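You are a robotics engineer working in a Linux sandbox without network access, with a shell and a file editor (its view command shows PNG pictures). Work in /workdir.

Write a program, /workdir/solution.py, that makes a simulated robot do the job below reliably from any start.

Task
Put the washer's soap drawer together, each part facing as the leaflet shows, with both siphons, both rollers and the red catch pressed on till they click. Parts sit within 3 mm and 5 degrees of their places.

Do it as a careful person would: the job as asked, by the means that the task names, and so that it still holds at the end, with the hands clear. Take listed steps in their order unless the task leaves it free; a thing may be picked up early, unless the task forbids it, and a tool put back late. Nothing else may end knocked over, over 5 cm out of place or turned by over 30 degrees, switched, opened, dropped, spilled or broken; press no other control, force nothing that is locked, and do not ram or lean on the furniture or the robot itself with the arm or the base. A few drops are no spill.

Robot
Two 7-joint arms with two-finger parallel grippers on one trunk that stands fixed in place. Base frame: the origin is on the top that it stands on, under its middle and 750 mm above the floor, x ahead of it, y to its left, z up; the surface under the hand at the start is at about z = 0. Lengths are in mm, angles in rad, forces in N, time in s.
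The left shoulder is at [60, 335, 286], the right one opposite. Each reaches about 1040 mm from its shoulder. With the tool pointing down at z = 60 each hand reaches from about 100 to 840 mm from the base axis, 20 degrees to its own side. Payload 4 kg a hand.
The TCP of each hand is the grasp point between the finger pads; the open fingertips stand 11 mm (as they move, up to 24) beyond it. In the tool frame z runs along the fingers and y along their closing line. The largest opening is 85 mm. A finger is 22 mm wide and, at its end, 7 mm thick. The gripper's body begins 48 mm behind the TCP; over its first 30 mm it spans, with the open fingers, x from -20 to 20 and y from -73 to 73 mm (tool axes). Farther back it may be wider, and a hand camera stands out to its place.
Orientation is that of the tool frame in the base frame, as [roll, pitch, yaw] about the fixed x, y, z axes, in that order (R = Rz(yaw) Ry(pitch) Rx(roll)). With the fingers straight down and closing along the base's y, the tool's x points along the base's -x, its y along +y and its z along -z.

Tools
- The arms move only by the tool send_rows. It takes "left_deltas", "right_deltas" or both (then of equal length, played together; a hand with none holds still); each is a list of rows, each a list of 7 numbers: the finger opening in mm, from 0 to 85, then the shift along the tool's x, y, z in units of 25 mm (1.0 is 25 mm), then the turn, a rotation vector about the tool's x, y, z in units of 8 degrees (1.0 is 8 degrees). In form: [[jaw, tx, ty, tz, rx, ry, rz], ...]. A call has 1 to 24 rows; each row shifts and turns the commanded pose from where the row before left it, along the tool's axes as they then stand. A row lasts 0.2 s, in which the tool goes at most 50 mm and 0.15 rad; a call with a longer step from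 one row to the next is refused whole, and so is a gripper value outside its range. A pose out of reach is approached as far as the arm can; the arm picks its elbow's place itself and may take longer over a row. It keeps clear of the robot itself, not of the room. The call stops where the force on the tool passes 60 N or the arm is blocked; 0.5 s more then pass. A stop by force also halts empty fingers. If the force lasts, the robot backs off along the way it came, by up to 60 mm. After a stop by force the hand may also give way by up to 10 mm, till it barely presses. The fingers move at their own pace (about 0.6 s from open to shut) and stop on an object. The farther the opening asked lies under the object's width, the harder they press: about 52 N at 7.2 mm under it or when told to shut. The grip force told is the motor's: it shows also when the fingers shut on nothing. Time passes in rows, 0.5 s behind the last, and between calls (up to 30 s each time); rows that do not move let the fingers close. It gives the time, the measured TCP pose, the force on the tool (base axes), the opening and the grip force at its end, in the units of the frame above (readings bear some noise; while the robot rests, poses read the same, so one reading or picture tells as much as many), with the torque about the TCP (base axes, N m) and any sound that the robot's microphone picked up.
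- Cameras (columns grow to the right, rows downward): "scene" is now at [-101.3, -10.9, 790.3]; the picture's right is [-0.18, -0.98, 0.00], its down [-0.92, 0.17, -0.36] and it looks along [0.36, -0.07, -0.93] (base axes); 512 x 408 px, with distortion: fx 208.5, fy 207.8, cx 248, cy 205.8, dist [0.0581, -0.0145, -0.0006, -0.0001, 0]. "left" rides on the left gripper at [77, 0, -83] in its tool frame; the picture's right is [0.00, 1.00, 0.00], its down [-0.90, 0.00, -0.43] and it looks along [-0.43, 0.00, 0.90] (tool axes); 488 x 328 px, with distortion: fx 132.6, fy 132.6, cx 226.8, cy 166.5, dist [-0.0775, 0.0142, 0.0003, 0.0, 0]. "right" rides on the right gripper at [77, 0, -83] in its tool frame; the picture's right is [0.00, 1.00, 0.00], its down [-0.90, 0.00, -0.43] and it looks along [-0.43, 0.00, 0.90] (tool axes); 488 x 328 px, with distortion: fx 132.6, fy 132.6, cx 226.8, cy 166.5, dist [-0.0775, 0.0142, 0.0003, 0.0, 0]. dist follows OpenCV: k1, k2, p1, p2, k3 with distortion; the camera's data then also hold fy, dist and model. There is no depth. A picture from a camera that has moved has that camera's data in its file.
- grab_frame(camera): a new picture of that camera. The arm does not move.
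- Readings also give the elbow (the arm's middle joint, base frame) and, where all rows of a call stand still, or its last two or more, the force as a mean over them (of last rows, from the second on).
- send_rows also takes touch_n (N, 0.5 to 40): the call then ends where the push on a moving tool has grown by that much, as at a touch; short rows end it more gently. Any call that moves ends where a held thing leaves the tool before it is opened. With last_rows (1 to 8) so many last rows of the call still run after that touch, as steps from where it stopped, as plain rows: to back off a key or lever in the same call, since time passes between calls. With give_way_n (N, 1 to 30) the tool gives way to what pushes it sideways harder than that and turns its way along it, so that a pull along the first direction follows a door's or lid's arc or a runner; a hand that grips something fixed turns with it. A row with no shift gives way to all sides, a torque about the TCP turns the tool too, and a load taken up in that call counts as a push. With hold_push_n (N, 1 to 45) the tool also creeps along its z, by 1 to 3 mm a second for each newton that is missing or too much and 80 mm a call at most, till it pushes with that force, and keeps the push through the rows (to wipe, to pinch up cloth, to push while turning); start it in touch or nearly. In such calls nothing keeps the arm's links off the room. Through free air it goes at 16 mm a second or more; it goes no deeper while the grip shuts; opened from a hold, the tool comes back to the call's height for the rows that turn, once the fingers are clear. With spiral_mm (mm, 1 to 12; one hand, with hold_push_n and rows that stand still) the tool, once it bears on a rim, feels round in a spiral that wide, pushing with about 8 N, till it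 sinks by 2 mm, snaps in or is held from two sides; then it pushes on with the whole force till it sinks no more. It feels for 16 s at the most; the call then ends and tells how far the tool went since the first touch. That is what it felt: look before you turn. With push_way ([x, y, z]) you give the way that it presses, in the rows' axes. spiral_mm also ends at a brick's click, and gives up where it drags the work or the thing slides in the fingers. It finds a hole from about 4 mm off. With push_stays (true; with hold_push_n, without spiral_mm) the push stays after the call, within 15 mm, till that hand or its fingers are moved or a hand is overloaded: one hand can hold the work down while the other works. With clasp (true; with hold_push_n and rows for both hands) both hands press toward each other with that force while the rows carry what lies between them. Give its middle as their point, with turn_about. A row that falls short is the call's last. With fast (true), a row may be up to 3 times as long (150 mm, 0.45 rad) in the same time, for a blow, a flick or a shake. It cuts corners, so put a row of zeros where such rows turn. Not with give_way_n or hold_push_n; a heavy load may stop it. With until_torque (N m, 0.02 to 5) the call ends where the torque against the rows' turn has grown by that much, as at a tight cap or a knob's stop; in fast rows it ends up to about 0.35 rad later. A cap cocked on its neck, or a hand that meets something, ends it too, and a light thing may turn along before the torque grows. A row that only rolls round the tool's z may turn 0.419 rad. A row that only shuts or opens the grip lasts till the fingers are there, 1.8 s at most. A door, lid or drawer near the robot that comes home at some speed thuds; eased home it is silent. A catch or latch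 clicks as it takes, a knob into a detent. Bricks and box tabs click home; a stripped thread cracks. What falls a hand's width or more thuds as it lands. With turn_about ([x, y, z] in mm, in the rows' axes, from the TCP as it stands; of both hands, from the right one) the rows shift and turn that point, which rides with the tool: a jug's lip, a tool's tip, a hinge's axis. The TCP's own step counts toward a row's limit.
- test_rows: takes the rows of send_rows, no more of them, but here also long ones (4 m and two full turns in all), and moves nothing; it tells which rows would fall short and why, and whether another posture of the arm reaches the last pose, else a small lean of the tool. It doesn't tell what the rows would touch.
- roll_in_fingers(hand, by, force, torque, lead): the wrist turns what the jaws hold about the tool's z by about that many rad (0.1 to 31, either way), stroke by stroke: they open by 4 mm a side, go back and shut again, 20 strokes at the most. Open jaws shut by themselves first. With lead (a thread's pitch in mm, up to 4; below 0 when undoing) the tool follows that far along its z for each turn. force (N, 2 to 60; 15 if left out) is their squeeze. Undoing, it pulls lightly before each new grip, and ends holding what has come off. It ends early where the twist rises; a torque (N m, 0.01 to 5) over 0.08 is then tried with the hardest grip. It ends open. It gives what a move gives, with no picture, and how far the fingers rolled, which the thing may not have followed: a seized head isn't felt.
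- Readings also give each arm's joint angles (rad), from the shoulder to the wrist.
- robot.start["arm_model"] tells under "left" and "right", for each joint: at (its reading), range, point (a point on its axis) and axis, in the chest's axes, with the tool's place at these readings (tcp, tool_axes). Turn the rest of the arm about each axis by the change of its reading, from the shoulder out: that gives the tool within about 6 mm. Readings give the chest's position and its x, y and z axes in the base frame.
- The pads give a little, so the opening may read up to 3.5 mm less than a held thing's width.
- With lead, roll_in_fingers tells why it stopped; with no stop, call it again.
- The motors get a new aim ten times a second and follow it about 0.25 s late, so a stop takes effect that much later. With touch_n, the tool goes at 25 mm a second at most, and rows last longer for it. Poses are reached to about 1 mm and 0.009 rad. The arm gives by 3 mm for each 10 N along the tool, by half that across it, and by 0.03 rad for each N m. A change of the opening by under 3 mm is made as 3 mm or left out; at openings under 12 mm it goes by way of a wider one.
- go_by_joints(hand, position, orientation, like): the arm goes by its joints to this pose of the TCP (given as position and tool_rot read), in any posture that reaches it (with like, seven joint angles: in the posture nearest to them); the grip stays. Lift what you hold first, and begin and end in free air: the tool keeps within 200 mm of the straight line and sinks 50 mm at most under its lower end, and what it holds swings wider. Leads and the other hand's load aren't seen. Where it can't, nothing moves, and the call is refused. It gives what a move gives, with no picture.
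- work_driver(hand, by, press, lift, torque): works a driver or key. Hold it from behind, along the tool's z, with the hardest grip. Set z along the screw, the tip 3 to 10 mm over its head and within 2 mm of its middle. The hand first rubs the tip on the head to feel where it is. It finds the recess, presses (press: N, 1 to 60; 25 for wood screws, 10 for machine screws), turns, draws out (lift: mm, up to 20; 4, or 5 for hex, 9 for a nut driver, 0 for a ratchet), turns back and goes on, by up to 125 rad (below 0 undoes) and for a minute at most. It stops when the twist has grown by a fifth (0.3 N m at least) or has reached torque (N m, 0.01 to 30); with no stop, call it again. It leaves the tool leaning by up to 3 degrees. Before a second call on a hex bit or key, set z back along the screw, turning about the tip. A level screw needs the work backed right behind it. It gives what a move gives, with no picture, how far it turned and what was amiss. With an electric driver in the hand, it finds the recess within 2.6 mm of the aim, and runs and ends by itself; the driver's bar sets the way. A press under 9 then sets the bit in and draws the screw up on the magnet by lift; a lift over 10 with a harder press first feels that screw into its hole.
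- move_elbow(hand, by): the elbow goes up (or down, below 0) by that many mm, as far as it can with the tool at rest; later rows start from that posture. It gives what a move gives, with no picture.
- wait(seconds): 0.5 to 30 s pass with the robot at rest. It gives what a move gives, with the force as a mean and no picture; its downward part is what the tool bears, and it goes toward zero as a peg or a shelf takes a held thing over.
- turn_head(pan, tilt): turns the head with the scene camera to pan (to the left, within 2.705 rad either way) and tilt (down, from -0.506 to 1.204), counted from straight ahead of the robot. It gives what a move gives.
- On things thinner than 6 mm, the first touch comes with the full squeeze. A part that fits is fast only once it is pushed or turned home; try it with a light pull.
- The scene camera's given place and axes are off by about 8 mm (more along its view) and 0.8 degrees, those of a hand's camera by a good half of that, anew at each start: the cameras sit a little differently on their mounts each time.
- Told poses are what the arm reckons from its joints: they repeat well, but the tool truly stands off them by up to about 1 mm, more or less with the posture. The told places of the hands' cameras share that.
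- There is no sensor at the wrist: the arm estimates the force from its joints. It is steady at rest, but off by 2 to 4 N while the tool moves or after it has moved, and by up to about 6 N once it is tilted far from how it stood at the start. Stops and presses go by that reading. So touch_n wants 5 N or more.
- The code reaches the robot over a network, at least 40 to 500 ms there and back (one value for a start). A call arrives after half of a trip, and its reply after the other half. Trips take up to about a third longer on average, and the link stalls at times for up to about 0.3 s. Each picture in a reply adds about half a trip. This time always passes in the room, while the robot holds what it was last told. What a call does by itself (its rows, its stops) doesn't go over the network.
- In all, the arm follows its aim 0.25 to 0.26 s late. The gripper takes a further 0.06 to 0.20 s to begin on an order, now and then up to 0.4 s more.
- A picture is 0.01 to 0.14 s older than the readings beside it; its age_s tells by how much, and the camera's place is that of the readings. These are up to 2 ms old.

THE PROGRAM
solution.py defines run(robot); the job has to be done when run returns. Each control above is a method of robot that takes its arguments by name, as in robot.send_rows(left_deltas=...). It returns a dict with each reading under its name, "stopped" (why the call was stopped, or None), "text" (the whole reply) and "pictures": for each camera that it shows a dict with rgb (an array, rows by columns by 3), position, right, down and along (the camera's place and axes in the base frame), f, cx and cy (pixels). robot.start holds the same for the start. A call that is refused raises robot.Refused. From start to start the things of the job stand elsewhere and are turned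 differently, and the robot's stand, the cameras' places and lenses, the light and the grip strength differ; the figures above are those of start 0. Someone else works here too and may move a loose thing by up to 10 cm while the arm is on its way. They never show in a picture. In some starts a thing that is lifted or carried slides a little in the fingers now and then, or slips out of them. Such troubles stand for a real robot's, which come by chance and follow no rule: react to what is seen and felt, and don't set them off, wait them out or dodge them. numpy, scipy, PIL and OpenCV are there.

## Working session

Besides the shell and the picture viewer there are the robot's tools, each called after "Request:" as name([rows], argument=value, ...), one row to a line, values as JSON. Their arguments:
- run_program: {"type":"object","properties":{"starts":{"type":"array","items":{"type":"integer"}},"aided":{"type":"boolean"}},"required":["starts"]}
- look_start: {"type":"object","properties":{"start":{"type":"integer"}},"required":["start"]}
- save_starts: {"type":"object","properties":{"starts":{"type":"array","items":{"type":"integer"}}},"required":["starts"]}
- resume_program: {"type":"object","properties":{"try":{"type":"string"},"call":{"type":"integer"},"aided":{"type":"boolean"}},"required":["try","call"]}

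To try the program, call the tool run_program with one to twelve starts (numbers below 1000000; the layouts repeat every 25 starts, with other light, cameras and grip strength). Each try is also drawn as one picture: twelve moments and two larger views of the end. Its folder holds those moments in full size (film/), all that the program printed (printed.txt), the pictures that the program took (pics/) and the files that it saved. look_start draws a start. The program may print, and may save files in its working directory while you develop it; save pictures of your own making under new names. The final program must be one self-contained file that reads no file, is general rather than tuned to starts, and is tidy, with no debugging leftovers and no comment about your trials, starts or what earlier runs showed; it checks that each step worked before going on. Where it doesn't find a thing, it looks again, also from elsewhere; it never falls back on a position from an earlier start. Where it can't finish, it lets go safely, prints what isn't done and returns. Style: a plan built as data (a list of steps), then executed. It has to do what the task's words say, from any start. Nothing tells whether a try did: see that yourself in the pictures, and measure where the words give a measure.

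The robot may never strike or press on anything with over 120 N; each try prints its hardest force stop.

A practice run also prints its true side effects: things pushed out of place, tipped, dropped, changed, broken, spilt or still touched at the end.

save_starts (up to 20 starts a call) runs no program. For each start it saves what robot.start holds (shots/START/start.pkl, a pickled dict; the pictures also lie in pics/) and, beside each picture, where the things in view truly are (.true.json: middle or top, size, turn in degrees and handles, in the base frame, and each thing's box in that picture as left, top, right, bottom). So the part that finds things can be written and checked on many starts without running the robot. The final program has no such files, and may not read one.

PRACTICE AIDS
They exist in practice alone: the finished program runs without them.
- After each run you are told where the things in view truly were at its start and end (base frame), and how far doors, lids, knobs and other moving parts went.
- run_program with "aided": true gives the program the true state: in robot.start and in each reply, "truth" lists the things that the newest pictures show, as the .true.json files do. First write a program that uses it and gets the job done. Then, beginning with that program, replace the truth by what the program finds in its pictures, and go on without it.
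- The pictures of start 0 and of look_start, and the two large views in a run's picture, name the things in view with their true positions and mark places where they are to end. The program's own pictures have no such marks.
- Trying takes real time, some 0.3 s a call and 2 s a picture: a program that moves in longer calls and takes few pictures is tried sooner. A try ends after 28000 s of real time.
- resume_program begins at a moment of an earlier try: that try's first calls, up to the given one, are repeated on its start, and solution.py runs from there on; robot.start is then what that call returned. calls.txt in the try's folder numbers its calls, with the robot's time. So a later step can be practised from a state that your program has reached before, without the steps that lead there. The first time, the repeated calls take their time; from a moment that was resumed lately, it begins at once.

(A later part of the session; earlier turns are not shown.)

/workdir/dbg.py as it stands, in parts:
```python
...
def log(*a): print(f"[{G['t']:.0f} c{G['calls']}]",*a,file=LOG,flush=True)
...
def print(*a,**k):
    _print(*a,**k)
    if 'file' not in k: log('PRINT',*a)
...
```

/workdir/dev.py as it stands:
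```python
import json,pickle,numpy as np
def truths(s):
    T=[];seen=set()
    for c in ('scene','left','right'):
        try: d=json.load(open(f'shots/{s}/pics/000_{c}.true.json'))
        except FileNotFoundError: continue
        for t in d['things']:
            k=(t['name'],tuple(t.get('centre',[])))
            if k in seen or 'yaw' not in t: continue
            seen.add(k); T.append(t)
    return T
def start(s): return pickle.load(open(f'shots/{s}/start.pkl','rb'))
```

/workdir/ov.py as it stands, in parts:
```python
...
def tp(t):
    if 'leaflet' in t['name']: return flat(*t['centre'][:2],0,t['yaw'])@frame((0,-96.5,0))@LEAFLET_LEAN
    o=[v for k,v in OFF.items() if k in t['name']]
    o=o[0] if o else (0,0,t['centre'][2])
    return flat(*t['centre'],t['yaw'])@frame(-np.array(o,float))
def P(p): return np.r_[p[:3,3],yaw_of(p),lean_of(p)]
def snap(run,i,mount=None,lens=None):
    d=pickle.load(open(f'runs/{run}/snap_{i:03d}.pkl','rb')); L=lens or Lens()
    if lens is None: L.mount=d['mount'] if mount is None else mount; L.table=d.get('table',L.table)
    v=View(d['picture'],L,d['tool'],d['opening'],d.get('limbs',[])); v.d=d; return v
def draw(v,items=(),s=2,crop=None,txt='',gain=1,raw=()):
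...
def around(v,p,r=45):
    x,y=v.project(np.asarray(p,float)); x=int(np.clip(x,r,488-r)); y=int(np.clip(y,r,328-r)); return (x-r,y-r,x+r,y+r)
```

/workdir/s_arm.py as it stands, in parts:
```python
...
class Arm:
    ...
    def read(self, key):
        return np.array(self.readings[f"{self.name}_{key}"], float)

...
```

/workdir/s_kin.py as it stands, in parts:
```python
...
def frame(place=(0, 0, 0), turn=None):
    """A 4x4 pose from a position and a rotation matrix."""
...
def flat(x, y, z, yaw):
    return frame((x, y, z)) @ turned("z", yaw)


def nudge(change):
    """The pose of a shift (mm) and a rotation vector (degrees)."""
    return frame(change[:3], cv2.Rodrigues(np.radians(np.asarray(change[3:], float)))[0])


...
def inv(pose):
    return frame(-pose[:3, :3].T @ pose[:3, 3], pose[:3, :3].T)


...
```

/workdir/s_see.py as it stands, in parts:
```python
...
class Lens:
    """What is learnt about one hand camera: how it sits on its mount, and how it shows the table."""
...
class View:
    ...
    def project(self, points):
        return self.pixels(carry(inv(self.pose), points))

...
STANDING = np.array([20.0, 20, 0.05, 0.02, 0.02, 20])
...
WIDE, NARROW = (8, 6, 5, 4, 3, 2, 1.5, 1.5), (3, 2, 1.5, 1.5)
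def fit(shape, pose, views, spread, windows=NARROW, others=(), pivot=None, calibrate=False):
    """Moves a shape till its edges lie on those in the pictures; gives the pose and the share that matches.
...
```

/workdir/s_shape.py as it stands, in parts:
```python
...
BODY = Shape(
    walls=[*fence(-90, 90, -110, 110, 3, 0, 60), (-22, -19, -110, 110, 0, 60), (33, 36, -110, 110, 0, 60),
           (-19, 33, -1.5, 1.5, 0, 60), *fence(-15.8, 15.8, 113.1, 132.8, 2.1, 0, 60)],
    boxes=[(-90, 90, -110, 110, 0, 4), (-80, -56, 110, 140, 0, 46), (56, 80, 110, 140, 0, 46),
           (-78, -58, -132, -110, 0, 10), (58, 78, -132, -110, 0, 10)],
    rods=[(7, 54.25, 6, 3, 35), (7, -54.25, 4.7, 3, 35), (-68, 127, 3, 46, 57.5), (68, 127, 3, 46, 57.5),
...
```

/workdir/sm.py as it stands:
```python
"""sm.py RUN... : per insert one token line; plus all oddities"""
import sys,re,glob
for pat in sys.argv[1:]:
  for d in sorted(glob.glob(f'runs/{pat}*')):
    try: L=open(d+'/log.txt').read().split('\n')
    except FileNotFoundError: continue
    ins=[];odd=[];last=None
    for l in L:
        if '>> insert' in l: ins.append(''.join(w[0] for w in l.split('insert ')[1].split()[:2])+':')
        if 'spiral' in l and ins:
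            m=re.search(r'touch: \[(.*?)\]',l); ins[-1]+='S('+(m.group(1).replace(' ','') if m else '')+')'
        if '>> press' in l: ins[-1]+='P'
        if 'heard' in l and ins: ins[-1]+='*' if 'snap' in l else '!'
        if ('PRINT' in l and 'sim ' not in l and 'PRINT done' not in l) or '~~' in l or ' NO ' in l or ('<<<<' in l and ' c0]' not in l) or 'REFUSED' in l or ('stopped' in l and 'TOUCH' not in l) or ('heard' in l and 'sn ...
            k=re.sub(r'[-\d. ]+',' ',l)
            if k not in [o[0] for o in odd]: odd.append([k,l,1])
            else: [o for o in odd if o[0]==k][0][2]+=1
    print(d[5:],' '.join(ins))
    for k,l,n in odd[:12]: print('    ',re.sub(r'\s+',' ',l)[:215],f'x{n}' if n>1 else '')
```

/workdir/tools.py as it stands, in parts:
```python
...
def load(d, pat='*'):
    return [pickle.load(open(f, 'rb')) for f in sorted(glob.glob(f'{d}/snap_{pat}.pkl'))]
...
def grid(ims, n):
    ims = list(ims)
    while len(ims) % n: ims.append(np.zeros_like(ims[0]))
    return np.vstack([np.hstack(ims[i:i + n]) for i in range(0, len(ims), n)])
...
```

```bash
cd /workdir && python sm.py 018 | cut -c1-230; grep -v "^\[[0-9]* c[0-9]*\]    " runs/018_start2/log.txt | head -60 | cut -c1-200
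```

```text
018_start0 ss:* bs:* sc:S(1.5,-0.2,-7.4) bc: wg: ng: lr:S(2.2,1.9,0.1)* rr:* rc:* fp:
     [296 c95] r {'hold_push_n': 10.0, 'spiral_mm': 2.5} at [ 305.9 -154.7 82.9] F [ 0.7 -0.9 0.4] w 12.0 g 51.5 ['the right tool went since the first touch: [1.5, -0.2, -7.4]', 'stopped in row 8 (right hand): it sank an 
     [594 c270] PRINT TRUTH OK [] 
018_start13 ss:* bs:* sc: bc: wg: ng:S(2.5,-2.0,-56.1) lr:*! rr:*! rc:* fp:
     [60 c18] locate leaflet NO v[7, 8, 9] sup 0.19 col 5.66 lin -0.04 shown 0.42 [ 530.6 138.1 0. -155.2 36. ] err [ -72.5 108.8 79. 0. 64.8 -110.2] tilt 0 
     [375 c152] confirm narrow gate ok v[41, 42] sup 0.68 col 0.85 lin 0.47 shown 1.00 [208. 196. 0. 134.6 0. ] err [-3.6 -2.1 -4.5 -0. 0. -1.4] tilt 0 <<<< x2
     [411 c167] r {'hold_push_n': 10.0, 'spiral_mm': 2.5} at [ 386.4 -173.1 83.3] F [-2.2 0.7 -0.4] w 4.1 g 42.8 ['the right tool went since the first touch: [2.5, -2.0, -56.1]', 'stopped in row 8 (right hand): it sank a 
     [465 c193] rJ at [282.4 -2.8 69.5] F [-1.5 -0.7 1.5] w 24.0 g 46.9 ['heard: pop'] x2
     [585 c266] PRINT TRUTH OK [] 
018_start2 ss:S(-1.4,0.4,-24.6)* bs:* sc:S(-1.4,4.3,-8.1) wg: ng: rr:* rc:* fp:
     [54 c16] locate tray ok v[6, 7, 8] sup 0.60 col 0.97 lin 0.59 shown 0.85 [295. 81. 0. -82.2 0. ] err [ 8.2 -6.2 0. -0. -0. -0.2] tilt 0 <<<< 
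     [54 c16] locate tray NO v[6, 7, 8] sup 0.60 col -0.65 lin 0.63 shown 1.00 [ 287.9 -185.4 0. 10.3 0. ] err [271. -50.4 0. -0. 0. -87.7] tilt 0 <<<< 
     [54 c16] locate front panel ok v[6, 7, 8] sup 0.46 col 0.91 lin 0.42 shown 0.26 [ 231.1 -208.3 0.7 -79.5 0. ] err [-126.8 326.4 -3.3 -0. 0. -74.5] tilt 0 <<<< 
     [54 c16] locate softener cover ok v[6, 7, 8] sup 0.56 col 0.89 lin 0.55 shown 0.95 [302.4 141.8 0.6 87.9 1.2] err [ 1.8 3.6 -11.4 -0.1 1.2 -1.1] tilt 0 <<<< 
     [54 c16] locate bleach cover NO v[6, 7, 8] sup 0.62 col 3.93 lin 2.86 shown 0.08 [300.1 135.7 3.3 88.9 1.6] err [ 133.9 8.5 -4.7 1.5 1. -100.1] tilt 19 <<<< x3
     [54 c16] locate wide gate ok v[6, 7, 8] sup 0.74 col 0.52 lin 0.30 shown 0.66 [396. 51.4 0. 96.6 0. ] err [ 4.5 -7.7 -4.5 -0. -0. -1.4] tilt 0 <<<< 
     [54 c16] locate release catch ok v[6, 7, 8] sup 0.74 col 0.76 lin 0.20 shown 0.29 [ 411.8 -451.2 2.8 -72.8 0. ] err [-19.1 -4.9 -1.2 0. 0. 22.2] tilt 0 <<<< 
     [54 c16] locate softener siphon ok v[6, 7, 8] sup 0.50 col 0.41 lin 0.15 shown 1.00 [217.3 40.8 0. 42.1 0. ] err [-8.7 1.5 -4. -0. 0. 0. ] tilt 0 <<<< 
     [54 c16] locate bleach siphon ok v[6, 7, 8] sup 0.64 col 0.68 lin 0.31 shown 0.63 [204.9 129.5 0.3 41.9 0. ] err [-8.3 2. -3.7 0. -0. -0. ] tilt 0 <<<< 
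     [54 c16] locate left roller ok v[6, 7, 8] sup 0.48 col 0.61 lin 0.11 shown 1.00 [ 282.1 -163.7 4. 168. 0. ] err [-295.4 0.3 0. -0. -0. -0. ] tilt 0 <<<< 
     [54 c16] locate right roller NO v[6, 7, 8] sup 0.37 col 0.62 lin 0.14 shown 1.00 [ 291.7 -214.8 4. 171.4 0. ] err [-245.4 14.3 0. 0. -0. 0. ] tilt 0 <<<< 
     [137 c35] locate leaflet NO v[14, 15, 16] sup 0.37 col 5.05 lin 0.23 shown 0.40 [ 350.8 128.7 0. -128.3 36. ] err [-328.7 -111.4 -80.9 0. 22.5 -38.3] tilt 0 
018_start21 ss:* bs:S(1.4,2.0,0.0)* sc:S(-1.1,1.3,-8.6) bc: wg: ng: lr:* rr:* rc:* fp: fp: fp: fp: fp: fp: fp: fp:
     [297 c99] l {'hold_push_n': 10.0, 'spiral_mm': 2.5} at [316.9 236.4 82.6] F [-1.2 0. -0.3] w 11.9 g 40.9 ['the left tool went since the first touch: [-1.1, 1.3, -8.6]', 'stopped in row 8 (left hand): it sank and bea 
     [556 c247] PRINT front panel: the left hand can't bring the front panel to its seat x8
     [557 c249] REFUSED Refused('it found no way there; nothing moved') x4
      ~~~~^^^^^^^ 
      ~~~~~~~~~^^^^^^^^^^^^^ 
      ~~~~~~~~^^^^^^^^^^^^^^^^^^^^^^^^^^^^^^^^^^^^^^^^^^^ 
      ~~~~~~~~~~~~^^^^^^^^^^^^^^^^^^^^^^^^^^^^^ x2
      ~~~~~~~~~^^^^^^^^ x2
      ~~~~~~~~~~^^^^^^^^ x6
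     [567 c255] PRINT ^^^^^^ 
     [567 c257] PRINT TRUTH BAD ['softener cover', 'front panel'] 
[0 c0] locate drawer body ok v[0, 1] sup 0.71 col -0.19 lin 0.51 shown 1.00 [ 285.8 -186.8    0.  -169.3    0. ] err [ 6.6 -4.6  0.   0.   0.  -0.3] tilt 0 <<<<
[0 c0] locate leaflet ok v[0, 1] sup 0.80 col -0.71 lin 0.60 shown 0.71 [ 480.4 -209.3    0.   -90.1   36. ] err [ 9.3 -6.6 -4.8 -0.   0.1 -0.1] tilt 0
[0 c0] >> calibrate left
[0 c0] >> look_round left
[28 c9] >> look_round
[54 c16] locate drawer body ok v[6, 7, 8] sup 0.35 col -0.33 lin 0.41 shown 1.00 [ 296.6 -192.3    0.  -168.2    0. ] err [-2.8  2.8 -0.  -0.   0.   0.8] tilt 0
[54 c16] locate tray ok v[6, 7, 8] sup 0.60 col 0.97 lin 0.59 shown 0.85 [295.   81.    0.  -82.2   0. ] err [ 8.2 -6.2  0.  -0.  -0.  -0.2] tilt 0 <<<<
[54 c16] locate tray NO v[6, 7, 8] sup 0.60 col -0.65 lin 0.63 shown 1.00 [ 287.9 -185.4    0.    10.3    0. ] err [271.  -50.4   0.   -0.    0.  -87.7] tilt 0 <<<<
[54 c16] locate front panel ok v[6, 7, 8] sup 0.46 col 0.91 lin 0.42 shown 0.26 [ 231.1 -208.3    0.7  -79.5    0. ] err [-126.8  326.4   -3.3   -0.     0.   -74.5] tilt 0 <<<<
[54 c16] locate softener cover ok v[6, 7, 8] sup 0.56 col 0.89 lin 0.55 shown 0.95 [302.4 141.8   0.6  87.9   1.2] err [  1.8   3.6 -11.4  -0.1   1.2  -1.1] tilt 0 <<<<
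[54 c16] locate bleach cover NO v[6, 7, 8] sup 0.62 col 3.93 lin 2.86 shown 0.08 [300.1 135.7   3.3  88.9   1.6] err [ 133.9    8.5   -4.7    1.5    1.  -100.1] tilt 19 <<<<
[54 c16] locate wide gate ok v[6, 7, 8] sup 0.74 col 0.52 lin 0.30 shown 0.66 [396.   51.4   0.   96.6   0. ] err [ 4.5 -7.7 -4.5 -0.  -0.  -1.4] tilt 0 <<<<
[54 c16] locate narrow gate ok v[6, 7, 8] sup 0.61 col 0.44 lin 0.29 shown 0.59 [390.1 147.6   0.   86.4   0. ] err [  0.4   0.   -4.5  -0.    0.  -11.6] tilt 0
[54 c16] locate release catch ok v[6, 7, 8] sup 0.74 col 0.76 lin 0.20 shown 0.29 [ 411.8 -451.2    2.8  -72.8    0. ] err [-19.1  -4.9  -1.2   0.    0.   22.2] tilt 0 <<<<
[54 c16] locate softener siphon ok v[6, 7, 8] sup 0.50 col 0.41 lin 0.15 shown 1.00 [217.3  40.8   0.   42.1   0. ] err [-8.7  1.5 -4.  -0.   0.   0. ] tilt 0 <<<<
[54 c16] locate bleach siphon ok v[6, 7, 8] sup 0.64 col 0.68 lin 0.31 shown 0.63 [204.9 129.5   0.3  41.9   0. ] err [-8.3  2.  -3.7  0.  -0.  -0. ] tilt 0 <<<<
[54 c16] locate left roller ok v[6, 7, 8] sup 0.48 col 0.61 lin 0.11 shown 1.00 [ 282.1 -163.7    4.   168.     0. ] err [-295.4    0.3    0.    -0.    -0.    -0. ] tilt 0 <<<<
[54 c16] locate right roller NO v[6, 7, 8] sup 0.37 col 0.62 lin 0.14 shown 1.00 [ 291.7 -214.8    4.   171.4    0. ] err [-245.4   14.3    0.     0.    -0.     0. ] tilt 0 <<<<
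[54 c16] >> look_round left
[104 c26] calib left 4 [-3.05  2.89  3.3  -0.38 -0.1  -0.12] [ 0.08 -0.49  4.45] err [-0.1 -0.1 -0.   0.   0.  -0.2] tilt 0
[104 c26] >> calibrate right
[104 c26] >> look_round right
[137 c35] calib right 4 [ 4.85  5.72 -4.78 -0.16  0.56  0.2 ] [ 0.1  -0.49  4.48] err [-0.3 -0.8  0.   0.   0.  -0.4] tilt 0
[137 c35] locate leaflet NO v[14, 15, 16] sup 0.37 col 5.05 lin 0.23 shown 0.40 [ 350.8  128.7    0.  -128.3   36. ] err [-328.7 -111.4  -80.9    0.    22.5  -38.3] tilt 0
[137 c35] locate tray ok v[14, 15, 16] sup 0.60 col 1.42 lin 0.88 shown 0.63 [300.8  87.1   0.   97.9   0. ] err [ 3.   0.4  0.   0.   0.  -0.1] tilt 0
[137 c35] locate tray ok v[14, 15, 16] sup 0.66 col 1.35 lin 0.75 shown 0.52 [ 332.5 -519.8    0.    85.2    0. ] err [ 0.7  1.5  0.   0.  -0.   0.2] tilt 0
[137 c35] >> look_round
[178 c41] >> look_round
[206 c47] confirm drawer body ok v[11, 13, 15] sup 0.88 col 1.28 lin 0.56 shown 0.73 [ 293.4 -189.6    0.  -169.2    0. ] err [-0.2 -0.4  0.   0.   0.  -0.2] tilt 0
[206 c47] confirm tray ok v[11, 13, 15] sup 0.60 col 1.41 lin 0.72 shown 0.74 [300.4  88.7   0.   98.3   0. ] err [ 1.4  0.2  0.  -0.  -0.   0.3] tilt 0
[206 c47] confirm tray ok v[11, 13, 15] sup 0.63 col 1.14 lin 0.55 shown 0.76 [ 332.5 -519.7    0.    85.     0. ] err [ 0.6  1.6  0.   0.  -0.   0. ] tilt 0
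[206 c47] confirm front panel NO v[11, 13, 15] sup 0.44 col 0.20 lin 0.26 shown 0.17 [ 229.6 -207.5    1.   -78.6    0. ] err [-128.3  327.1   -3.     0.     0.   -73.6] tilt 0 <<<<
[206 c47] confirm softener cover ok v[11, 13, 15] sup 0.75 col 1.02 lin 0.60 shown 0.81 [306.5 141.    8.4  89.    6.2] err [ 1.  -0.5 -3.6  2.9 -5.5 -0. ] tilt 0
[206 c47] confirm wide gate ok v[11, 13, 15] sup 0.75 col 0.92 lin 0.32 shown 0.82 [401.9  56.2   1.2 100.1   0. ] err [ 0.6 -1.2 -3.3  0.   0.   2.1] tilt 0
[206 c47] confirm narrow gate ok v[11, 13, 15] sup 0.86 col 0.88 lin 0.26 shown 0.84 [390.7 148.6   0.7  98.1   0. ] err [-0.5  0.8 -3.8  0.  -0.   0.1] tilt 0
[206 c47] confirm release catch NO v[11, 13, 15] sup 0.49 col -0.36 lin 0.02 shown 0.72 [ 413.  -447.3    4.   -76.6    0. ] err [-23.1  -4.    0.    0.   -0.   18.4] tilt 0 <<<<
[206 c47] confirm softener siphon ok v[11, 13, 15] sup 0.95 col 0.84 lin 0.51 shown 0.90 [217.3  32.4   4.   42.1   0. ] err [-0.3  0.4 -0.   0.   0.   0. ] tilt 0
[206 c47] confirm bleach siphon ok v[11, 13, 15] sup 0.88 col 1.11 lin 0.64 shown 0.69 [204.1 121.5   3.9  41.9   0. ] err [-0.5  0.2 -0.1 -0.  -0.  -0. ] tilt 0
[206 c47] confirm left roller ok v[11, 13, 15] sup 0.51 col 0.50 lin 0.14 shown 0.88 [ 280.5 -163.9    4.   168.     0. ] err [-295.1   -1.2    0.    -0.     0.     0. ] tilt 0 <<<<
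[206 c47] locate front panel ok v[11, 13, 15] sup 0.91 col 1.24 lin 0.70 shown 0.59 [ 329.  -543.6    4.    -4.8    0. ] err [ 0.   1.   0.  -0.  -0.   0.2] tilt 0
[206 c47] locate bleach cover NO v[11, 13, 15] sup 0.85 col 11.75 lin 7.34 shown 0.02 [307.4 140.2   7.2  89.7   5.1] err [126.    5.2  -0.8  -3.4   4.8 -99.3] tilt 19 <<<<
[206 c47] locate release catch ok v[11, 13, 15] sup 0.84 col 0.89 lin 0.26 shown 0.64 [ 415.4 -470.4    3.9  -94.6    0. ] err [-0.3  0.4 -0.1 -0.  -0.   0.4] tilt 0
[206 c47] locate right roller ok v[11, 13, 15] sup 0.96 col 1.22 lin 0.55 shown 0.77 [ 256.2 -457.1    4.   -63.     0. ] err [-0.9  0.1  0.   0.  -0.  -0. ] tilt 0
[206 c47] >> take softener siphon
[248 c51] confirm softener siphon ok v[23, 24] sup 0.95 col 0.85 lin 0.69 shown 1.00 [217.6  30.8   2.6  42.1   0. ] err [ 1.3  0.4 -1.4  0.   0.   0. ] tilt 0
[251 c53] confirm softener siphon ok v[23, 25] sup 0.97 col 1.08 lin 0.79 shown 1.00 [217.6  31.5   3.4  42.1   0. ] err [ 0.6  0.6 -0.6  0.   0.   0. ] tilt 0
[258 c57] took left Hold(width=18.8, pinch=(0, 0, 30), depth=20, closing=0, cost=0) tilt 0 detour False
[258 c57] >> insert softener siphon left
[263 c59] confirm drawer body ok v[26] sup 0.93 col 1.21 lin 0.72 shown 0.84 [ 293.5 -189.8    0.  -169.3    0. ] err [-0.3 -0.2  0.   0.   0.  -0.3] tilt 0
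[263 c59] grasp softener siphon v26 sup 0.86 [-0.1 -0.  -0.1] 0.8 true [ 1.4 -0.1 -0.4] tilt 0
[268 c61] confirm drawer body ok v[27] sup 0.84 col 1.35 lin 0.72 shown 0.69 [ 293.5 -189.8    0.  -169.2    0. ] err [-0.3 -0.2  0.   0.   0.  -0.2] tilt 0
[268 c61] grasp softener siphon v27 sup 0.92 [-0.  -0.  -0.1] 1.0 true [ 0.7 -0.6 -1.1] tilt 0
[285 c72] >> take bleach siphon
[299 c77] confirm bleach siphon ok v[28, 29] sup 0.93 col 1.20 lin 0.78 shown 1.00 [204.  121.7   3.7  41.9   0. ] err [-0.7  0.1 -0.3 -0.  -0.  -0. ] tilt 0
[302 c79] confirm bleach siphon ok v[28, 30] sup 0.88 col 0.83 lin 0.76 shown 1.00 [204.  122.    3.   41.9   0. ] err [-1.   0.2 -1.  -0.  -0.  -0. ] tilt 0
[308 c83] took right Hold(width=18.8, pinch=(0, 0, 30), depth=20, closing=0, cost=0) tilt 0 detour False
[308 c83] >> insert bleach siphon right
[311 c85] confirm drawer body ok v[31] sup 0.93 col 1.13 lin 0.71 shown 0.90 [ 292.6 -192.8    0.  -169.5    0. ] err [ 0.6 -0.4  0.   0.   0.  -0.5] tilt 0
[311 c85] grasp bleach siphon v31 sup 0.74 [ 0.1 -0.   0.7] 1.6 true [ 1.3 -0.5 -0.7] tilt 0
[316 c87] confirm drawer body ok v[32] sup 0.92 col 1.08 lin 0.74 shown 0.71 [ 293.4 -192.5    0.  -169.5    0. ] err [-0.2 -0.5 -0.   0.   0.  -0.5] tilt 0
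```

```bash
cd /workdir && cat > c1.py <<'E'
from ov import *
run='018_start2'
L=Lens(); vs=[snap(run,i,lens=L) for i in (2,3,4,5)]
T={t['name']:t for v in vs for t in v.d['truth']}
body0=vs[0].d['known']['drawer body0']; print(P(body0), P(tp(T['soap drawer body'])))
for w in ((8,8,6)+WIDE[1:],):
    L.mount=np.zeros(6)
    pose,sup=fit(BODY,body0,vs,STANDING,w,calibrate=True); print(P(pose),sup,L.mount)
ims=[draw(v,[(BODY,pose)],2,None,str(i)) for i,v in enumerate(vs)]
cv2.imwrite('o.png',tools.grid(ims,2))
E
OMP_NUM_THREADS=1 python c1.py; grep "bleach cover" runs/018_start2/log.txt | cut -c1-220 | head -30
```

```text
[ 285.82 -186.78    0.   -169.33    0.  ] [ 293.24 -190.07    0.   -169.      0.  ]
[ 289.07 -188.4    -0.   -168.37    0.  ] 0.6039247096515818 [-1.31 -2.16  1.01 -0.61 -0.   -1.03]
[54 c16] locate bleach cover NO v[6, 7, 8] sup 0.62 col 3.93 lin 2.86 shown 0.08 [300.1 135.7   3.3  88.9   1.6] err [ 133.9    8.5   -4.7    1.5    1.  -100.1] tilt 19 <<<<
[206 c47] locate bleach cover NO v[11, 13, 15] sup 0.85 col 11.75 lin 7.34 shown 0.02 [307.4 140.2   7.2  89.7   5.1] err [126.    5.2  -0.8  -3.4   4.8 -99.3] tilt 19 <<<<
[406 c125] locate bleach cover NO v[38, 39, 40] sup 0.75 col -0.04 lin 0.39 shown 0.74 [ 424.8  165.     6.2 -172.9    2.7] err [ 6.2 -1.  -1.8  2.7  0.3 -1.9] tilt 19 <<<<
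[436 c131] locate bleach cover ok v[41, 42, 43] sup 0.86 col 0.94 lin 0.68 shown 0.79 [ 428.8  163.4    9.6 -170.5   21. ] err [  2.5   1.3   1.6  -0.5 -21.    0.5] tilt 19
[436 c131] >> take bleach cover
[451 c135] confirm bleach cover NO v[44, 45] sup 0.96 col -0.05 lin 0.76 shown 0.99 [ 428.4  165.2    9.5 -170.5   21.7] err [  2.5  -0.6   1.5   0.  -21.7   0.5] tilt 19
[451 c135] PRINT bleach cover: the bleach cover has moved
[472 c143] locate bleach cover ok v[46, 47, 48] sup 0.95 col 0.36 lin 0.74 shown 1.00 [ 428.   164.6    9.5 -170.7   20.5] err [  3.   -0.1   1.5  -0.6 -20.5   0.3] tilt 19
[472 c143] >> take bleach cover
[487 c147] confirm bleach cover NO v[49, 50] sup 0.94 col -0.07 lin 0.76 shown 0.99 [ 428.5  165.3    9.6 -170.7   21.8] err [  2.5  -0.7   1.6  -0.2 -21.8   0.3] tilt 19
[487 c147] PRINT bleach cover: the bleach cover has moved
[508 c155] locate bleach cover ok v[51, 52, 53] sup 0.97 col 0.37 lin 0.74 shown 1.00 [ 428.1  164.6    9.7 -170.7   20.9] err [  3.   -0.1   1.7  -0.6 -20.9   0.3] tilt 19
[508 c155] >> take bleach cover
[522 c159] confirm bleach cover NO v[54, 55] sup 0.92 col -0.07 lin 0.76 shown 0.99 [ 428.4  165.1    9.5 -170.6   21.7] err [  2.5  -0.5   1.5   0.1 -21.7   0.4] tilt 19
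[522 c159] PRINT bleach cover: the bleach cover has moved
[543 c167] locate bleach cover ok v[56, 57, 58] sup 0.96 col 0.38 lin 0.75 shown 1.00 [ 428.   164.6    9.5 -170.7   21.1] err [  3.1  -0.    1.5  -0.4 -21.1   0.3] tilt 19
[543 c167] >> take bleach cover
[558 c171] confirm bleach cover NO v[59, 60] sup 0.93 col -0.06 lin 0.76 shown 0.99 [ 428.2  165.1    9.9 -170.5   22.3] err [  2.7  -0.5   1.9   0.4 -22.3   0.5] tilt 19
[558 c171] PRINT bleach cover: the bleach cover has moved
[579 c179] locate bleach cover ok v[61, 62, 63] sup 0.91 col 0.37 lin 0.75 shown 1.00 [ 428.   164.5    9.4 -170.7   19.7] err [  3.1  -0.    1.4  -0.9 -19.7   0.3] tilt 19
[579 c179] >> take bleach cover
[593 c183] confirm bleach cover NO v[64, 65] sup 0.94 col -0.09 lin 0.76 shown 0.99 [ 428.5  165.2    9.9 -170.4   21.7] err [  2.4  -0.6   1.9  -0.5 -21.7   0.6] tilt 19
[593 c183] PRINT bleach cover: the bleach cover has moved
[614 c191] locate bleach cover ok v[66, 67, 68] sup 0.91 col 0.35 lin 0.74 shown 1.00 [ 428.   164.5    9.2 -170.6   19.6] err [  3.    0.    1.2  -0.7 -19.6   0.4] tilt 19
[614 c191] >> take bleach cover
[630 c195] confirm bleach cover NO v[69, 70] sup 0.91 col -0.08 lin 0.76 shown 0.99 [ 428.3  165.4    9.4 -170.5   21.6] err [  2.6  -0.8   1.4   0.  -21.6   0.5] tilt 19
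[630 c195] PRINT bleach cover: the bleach cover has moved
[650 c203] locate bleach cover ok v[71, 72, 73] sup 0.95 col 0.38 lin 0.75 shown 1.00 [ 428.   164.5    9.4 -170.7   20.3] err [  3.   -0.    1.4  -0.6 -20.3   0.3] tilt 19
[650 c203] >> take bleach cover
[665 c207] confirm bleach cover NO v[74, 75] sup 0.95 col -0.08 lin 0.76 shown 0.99 [ 428.5  165.6    9.4 -170.7   21.5] err [  2.4  -1.    1.4  -0.  -21.5   0.3] tilt 19
```

View /workdir/o.png

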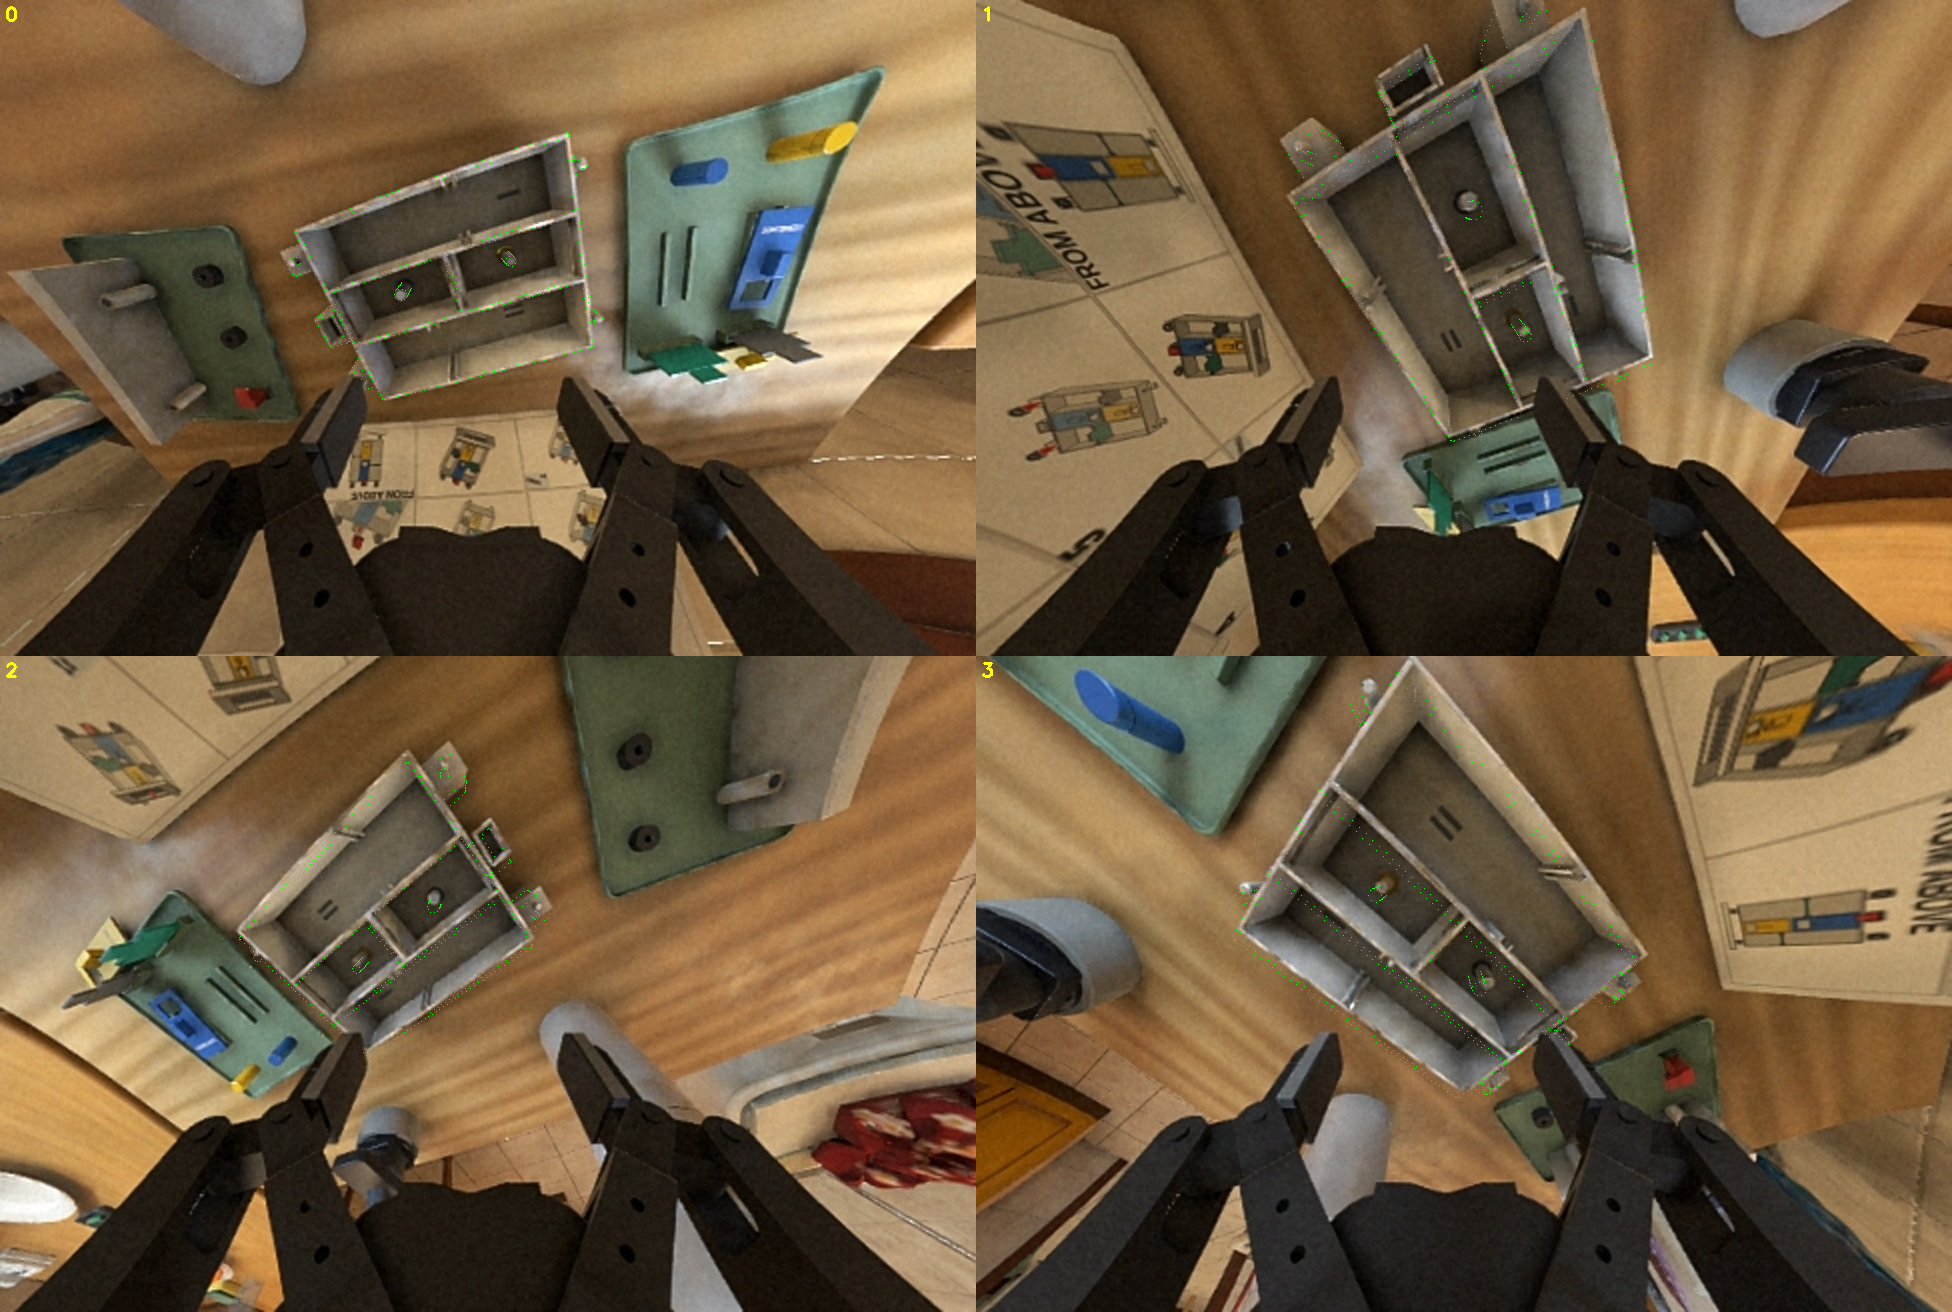

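```bash
cd /workdir && cat > c2.py <<'E'
from ov import *
import re,sys
sets=[]
for run in sorted(glob.glob('runs/01[48]_*')):
    run=run[5:]; log=open(f'runs/{run}/log.txt').read()
    ds=[pickle.load(open(f,'rb')) for f in sorted(glob.glob(f'runs/{run}/snap_0[01]*.pkl'))]
    for m in re.finditer(r'calib (\w+) (\d) \[(.*?)\]',log):
        hand,n,mount=m.group(1),int(m.group(2)),np.array(m.group(3).split(),float)
        ids=[i for i,d in enumerate(ds) if d['hand']==hand and not d['mount'].any()][-n:]
        body=[tp(t) for i in ids for t in ds[i]['truth'] if t['name']=='soap drawer body'][0]
        sets.append((run,ids,mount,body))
print(len(sets))
def plain(body,vs):
    return fit(BODY,body,vs,STANDING,(8,8,6)+WIDE[1:],calibrate=True)
def multi(body,vs):
    best=None
    for dx,dy in ((0,0),(8,0),(-8,0),(0,8),(0,-8)):
        vs[0].lens.mount=np.zeros(6)
        p,s=fit(BODY,frame((dx,dy,0))@body,vs,STANDING,(8,8,6)+WIDE[1:],calibrate=True)
        if s>0.75: break
    return p,s
def wide(body,vs):
    return fit(BODY,body,vs,STANDING,(16,14,12,10,8,8,6)+WIDE[1:],calibrate=True)
def wide2(body,vs):
    return fit(BODY,body,vs,STANDING,(24,20,16,14,12,10,8,8,6)+WIDE[1:],calibrate=True)
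rng=np.random.default_rng(1)
res={f.__name__:[] for f in (plain,wide,wide2)}
for run,ids,mount,body in sets:
    for k in range(5):
        L=Lens(); vs=[snap(run,i,lens=L) for i in ids]
        e=rng.normal(size=6)*(4.5,4.5,6,.5,.5,.5)
        for v in vs: v.told=v.told@nudge(mount)@inv(nudge(e))
        b=body@flat(*rng.normal(size=2)*7,0,rng.normal()*.7)
        for f in (plain,wide,wide2):
            L.mount=np.zeros(6); t=time.time(); p,s=f(b,vs)
            res[f.__name__].append((s,np.abs(L.mount-e)[:3].max(),time.time()-t))
for k,r in res.items():
    r=np.array(r); ok=r[:,0]>.75; print(k,ok.mean(),'worst accepted',r[ok,1].max(),'min sup of good',r[r[:,1]<.5,0].min(),'max sup of bad',r[r[:,1]>1.5,0].max(initial=0),r[:,2].mean())
E
OMP_NUM_THREADS=1 python c2.py; python -c "
from dev import *
for t in truths(2): print(t['name'],t['centre'],t['yaw'],t['tilt'],t.get('foot_top_z'))
for s in range(25): print(s,[(t['name'],t['tilt'],t['centre'][2]) for t in truths(s) if t['tilt']>1 and 'leaflet' not in t['name']])"
```

```text
14
plain 0.7285714285714285 worst accepted 5.588476577628694 min sup of good 0.8812675491375852 max sup of bad 0.951417004048583 0.20617652961186
wide 0.9714285714285714 worst accepted 5.504436817001879 min sup of good 0.9027552674230146 max sup of bad 0.9518608414239482 0.33189468043191095
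wide2 1.0 worst accepted 5.5045797300855055 min sup of good 0.9027552674230146 max sup of bad 0.9510517799352751 0.42148942606789724
soap drawer body [294.0, -194.0, 30.0] -169.0 0 [0.0, 60.0]
softener cover [306.0, 140.0, 22.0] 89.0 0 [12.0, 32.0]
bleach cover [431.0, 165.0, 18.0] -171.0 19 [0.0, 36.0]
wide gate [403.0, 57.0, 42.0] -82.0 0 [4.0, 79.0]
narrow gate [390.0, 148.0, 42.0] -82.0 0 [4.0, 79.0]
drawer front panel [328.0, -555.0, 41.0] -5.0 0 [4.0, 78.0]
softener siphon [217.0, 32.0, 24.0] -82.0 0 [4.0, 44.0]
bleach siphon [204.0, 121.0, 24.0] -82.0 0 [4.0, 44.0]
glide roller [256.0, -458.0, 11.0] -95.0 0 [4.0, 18.0]
glide roller [331.0, -464.0, 11.0] -95.0 0 [4.0, 18.0]
release catch [407.0, -470.0, 19.0] -95.0 0 [4.0, 34.0]
soap drawer leaflet [585.0, -200.0, 133.0] -90.0 0 [0.0, 265.0]
soap drawer trim tray [331.0, -519.0, 6.0] -95.0 0 [0.0, 12.0]
soap drawer insert tray [300.0, 90.0, 10.0] -82.0 0 [0.0, 20.0]
0 [('bleach cover', 20, 19.0)]
1 []
2 [('bleach cover', 19, 18.0)]
3 [('softener cover', 2, 22.0)]
4 []
5 [('softener cover', 2, 22.0)]
6 [('softener cover', 2, 22.0)]
7 [('softener cover', 15, 20.0)]
8 [('softener cover', 2, 21.0), ('bleach cover', 9, 19.0)]
9 [('softener cover', 2, 22.0)]
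10 [('softener cover', 2, 22.0)]
11 [('bleach cover', 2, 22.0)]
12 [('bleach cover', 2, 22.0)]
13 [('softener cover', 2, 21.0)]
14 [('softener cover', 9, 21.0), ('bleach cover', 12, 21.0)]
15 [('softener cover', 2, 21.0), ('bleach cover', 2, 22.0)]
16 []
17 [('softener cover', 12, 19.0), ('bleach cover', 10, 20.0)]
18 [('softener cover', 2, 22.0)]
19 [('softener cover', 13, 20.0), ('bleach cover', 2, 21.0)]
20 [('bleach cover', 2, 22.0)]
21 [('softener cover', 16, 19.0)]
22 []
23 [('softener cover', 2, 21.0)]
24 [('softener cover', 12, 22.0), ('bleach cover', 10, 21.0)]
```

```bash
cd /workdir && cat > c3.py <<'E'
from ov import *
run='018_start2'
ims=[]
for i in (44,45,41,42,43,46):
    v=snap(run,i); t=[t for t in v.d['truth'] if t['name']=='bleach cover'][0]
    c=around(v,t['centre'],60)
    ims.append(draw(v,[],3,c,str(i)))
    p=v.project(np.array(t['centre'])+(8,25,0)); x,y=p.astype(int); print(i,v.rgb[y,x],(v.tones-v.lens.table)[y,x])
cv2.imwrite('o.png',tools.grid(ims,3))
E
OMP_NUM_THREADS=1 python c3.py; grep -h "calib " runs/01[48]_*/log.txt | cut -c1-170
```

```text
44 [255. 247. 203.] [-0.14  0.28  0.91]
45 [99. 85. 49.] [-0.17  0.02  0.05]
41 [205. 186.  92.] [-0.28 -0.17  0.59]
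42 [238. 216.  94.] [-0.37 -0.39  0.61]
43 [130. 112. 101.] [-0.01  0.39  0.35]
46 [171. 161. 123.] [-0.14  0.24  0.62]
[27 c9] calib left 4 [-2.8   3.43 -2.22 -0.22  0.56  0.27] [ 0.1  -0.54  4.57] err [ 0.2 -0.4  1.1  0.  -0.1 -0.3] tilt 0
[60 c18] calib right 4 [-2.04  2.56 -4.26  0.19  0.    0.32] [ 0.11 -0.56  4.65] err [ 0.1 -1.   1.1  0.  -0.1 -0.5] tilt 0
[26 c9] calib left 4 [ 0.73  0.23  3.8   0.42 -0.32 -0.37] [ 0.11 -0.5   4.63] err [ 1.5  0.2 -3.6  0.4 -0.5  0.2] tilt 0
[60 c18] calib right 4 [ 1.49 -1.18  7.23 -0.05 -0.6  -0.24] [ 0.14 -0.49  4.72] err [ 0.3  1.  -3.6  0.4 -0.5  0.3] tilt 0
[35 c9] calib left 4 [  5.24   2.38 -12.17   0.25   0.46   0.03] [ 0.09 -0.56  4.66] err [ 1.  -0.7  6.1  0.1 -1.4  0.4] tilt 0 <<<<
[67 c18] calib right 4 [ -2.58   5.65 -11.57   0.22  -0.28  -0.38] [ 0.06 -0.54  4.61] err [ 1.8 -0.7  6.2  0.1 -1.4  0.4] tilt 0 <<<<
[26 c9] calib left 4 [-2.73  3.01 -1.22 -0.2   0.56  0.2 ] [ 0.1  -0.54  4.57] err [ 0.  -0.5  0.   0.   0.  -0.2] tilt 0
[60 c18] calib right 4 [-2.2   1.99 -3.32  0.19  0.06  0.19] [ 0.11 -0.56  4.65] err [ 0.1 -1.   0.   0.   0.  -0.3] tilt 0
[26 c9] calib left 4 [ 0.55  1.93  0.45  0.45 -0.26 -0.41] [ 0.11 -0.5   4.64] err [ 1.1 -0.   0.   0.  -0.   0.3] tilt 0
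[60 c18] calib right 4 [ 1.64 -0.34  3.81 -0.19 -0.69 -0.16] [ 0.14 -0.49  4.7 ] err [-0.   0.9  0.   0.  -0.   0.2] tilt 0
[104 c26] calib left 4 [-3.05  2.89  3.3  -0.38 -0.1  -0.12] [ 0.08 -0.49  4.45] err [-0.1 -0.1 -0.   0.   0.  -0.2] tilt 0
[137 c35] calib right 4 [ 4.85  5.72 -4.78 -0.16  0.56  0.2 ] [ 0.1  -0.49  4.48] err [-0.3 -0.8  0.   0.   0.  -0.4] tilt 0
[35 c9] calib left 4 [ 5.38 -0.61 -6.74  0.19  0.45 -0.02] [ 0.09 -0.56  4.66] err [ 0.1 -0.7  0.  -0.   0.   0.4] tilt 0
[66 c18] calib right 4 [-3.13  1.6  -6.08 -0.05 -0.21 -0.13] [ 0.06 -0.53  4.63] err [ 0.7 -0.6  0.  -0.   0.   0.2] tilt 0
```

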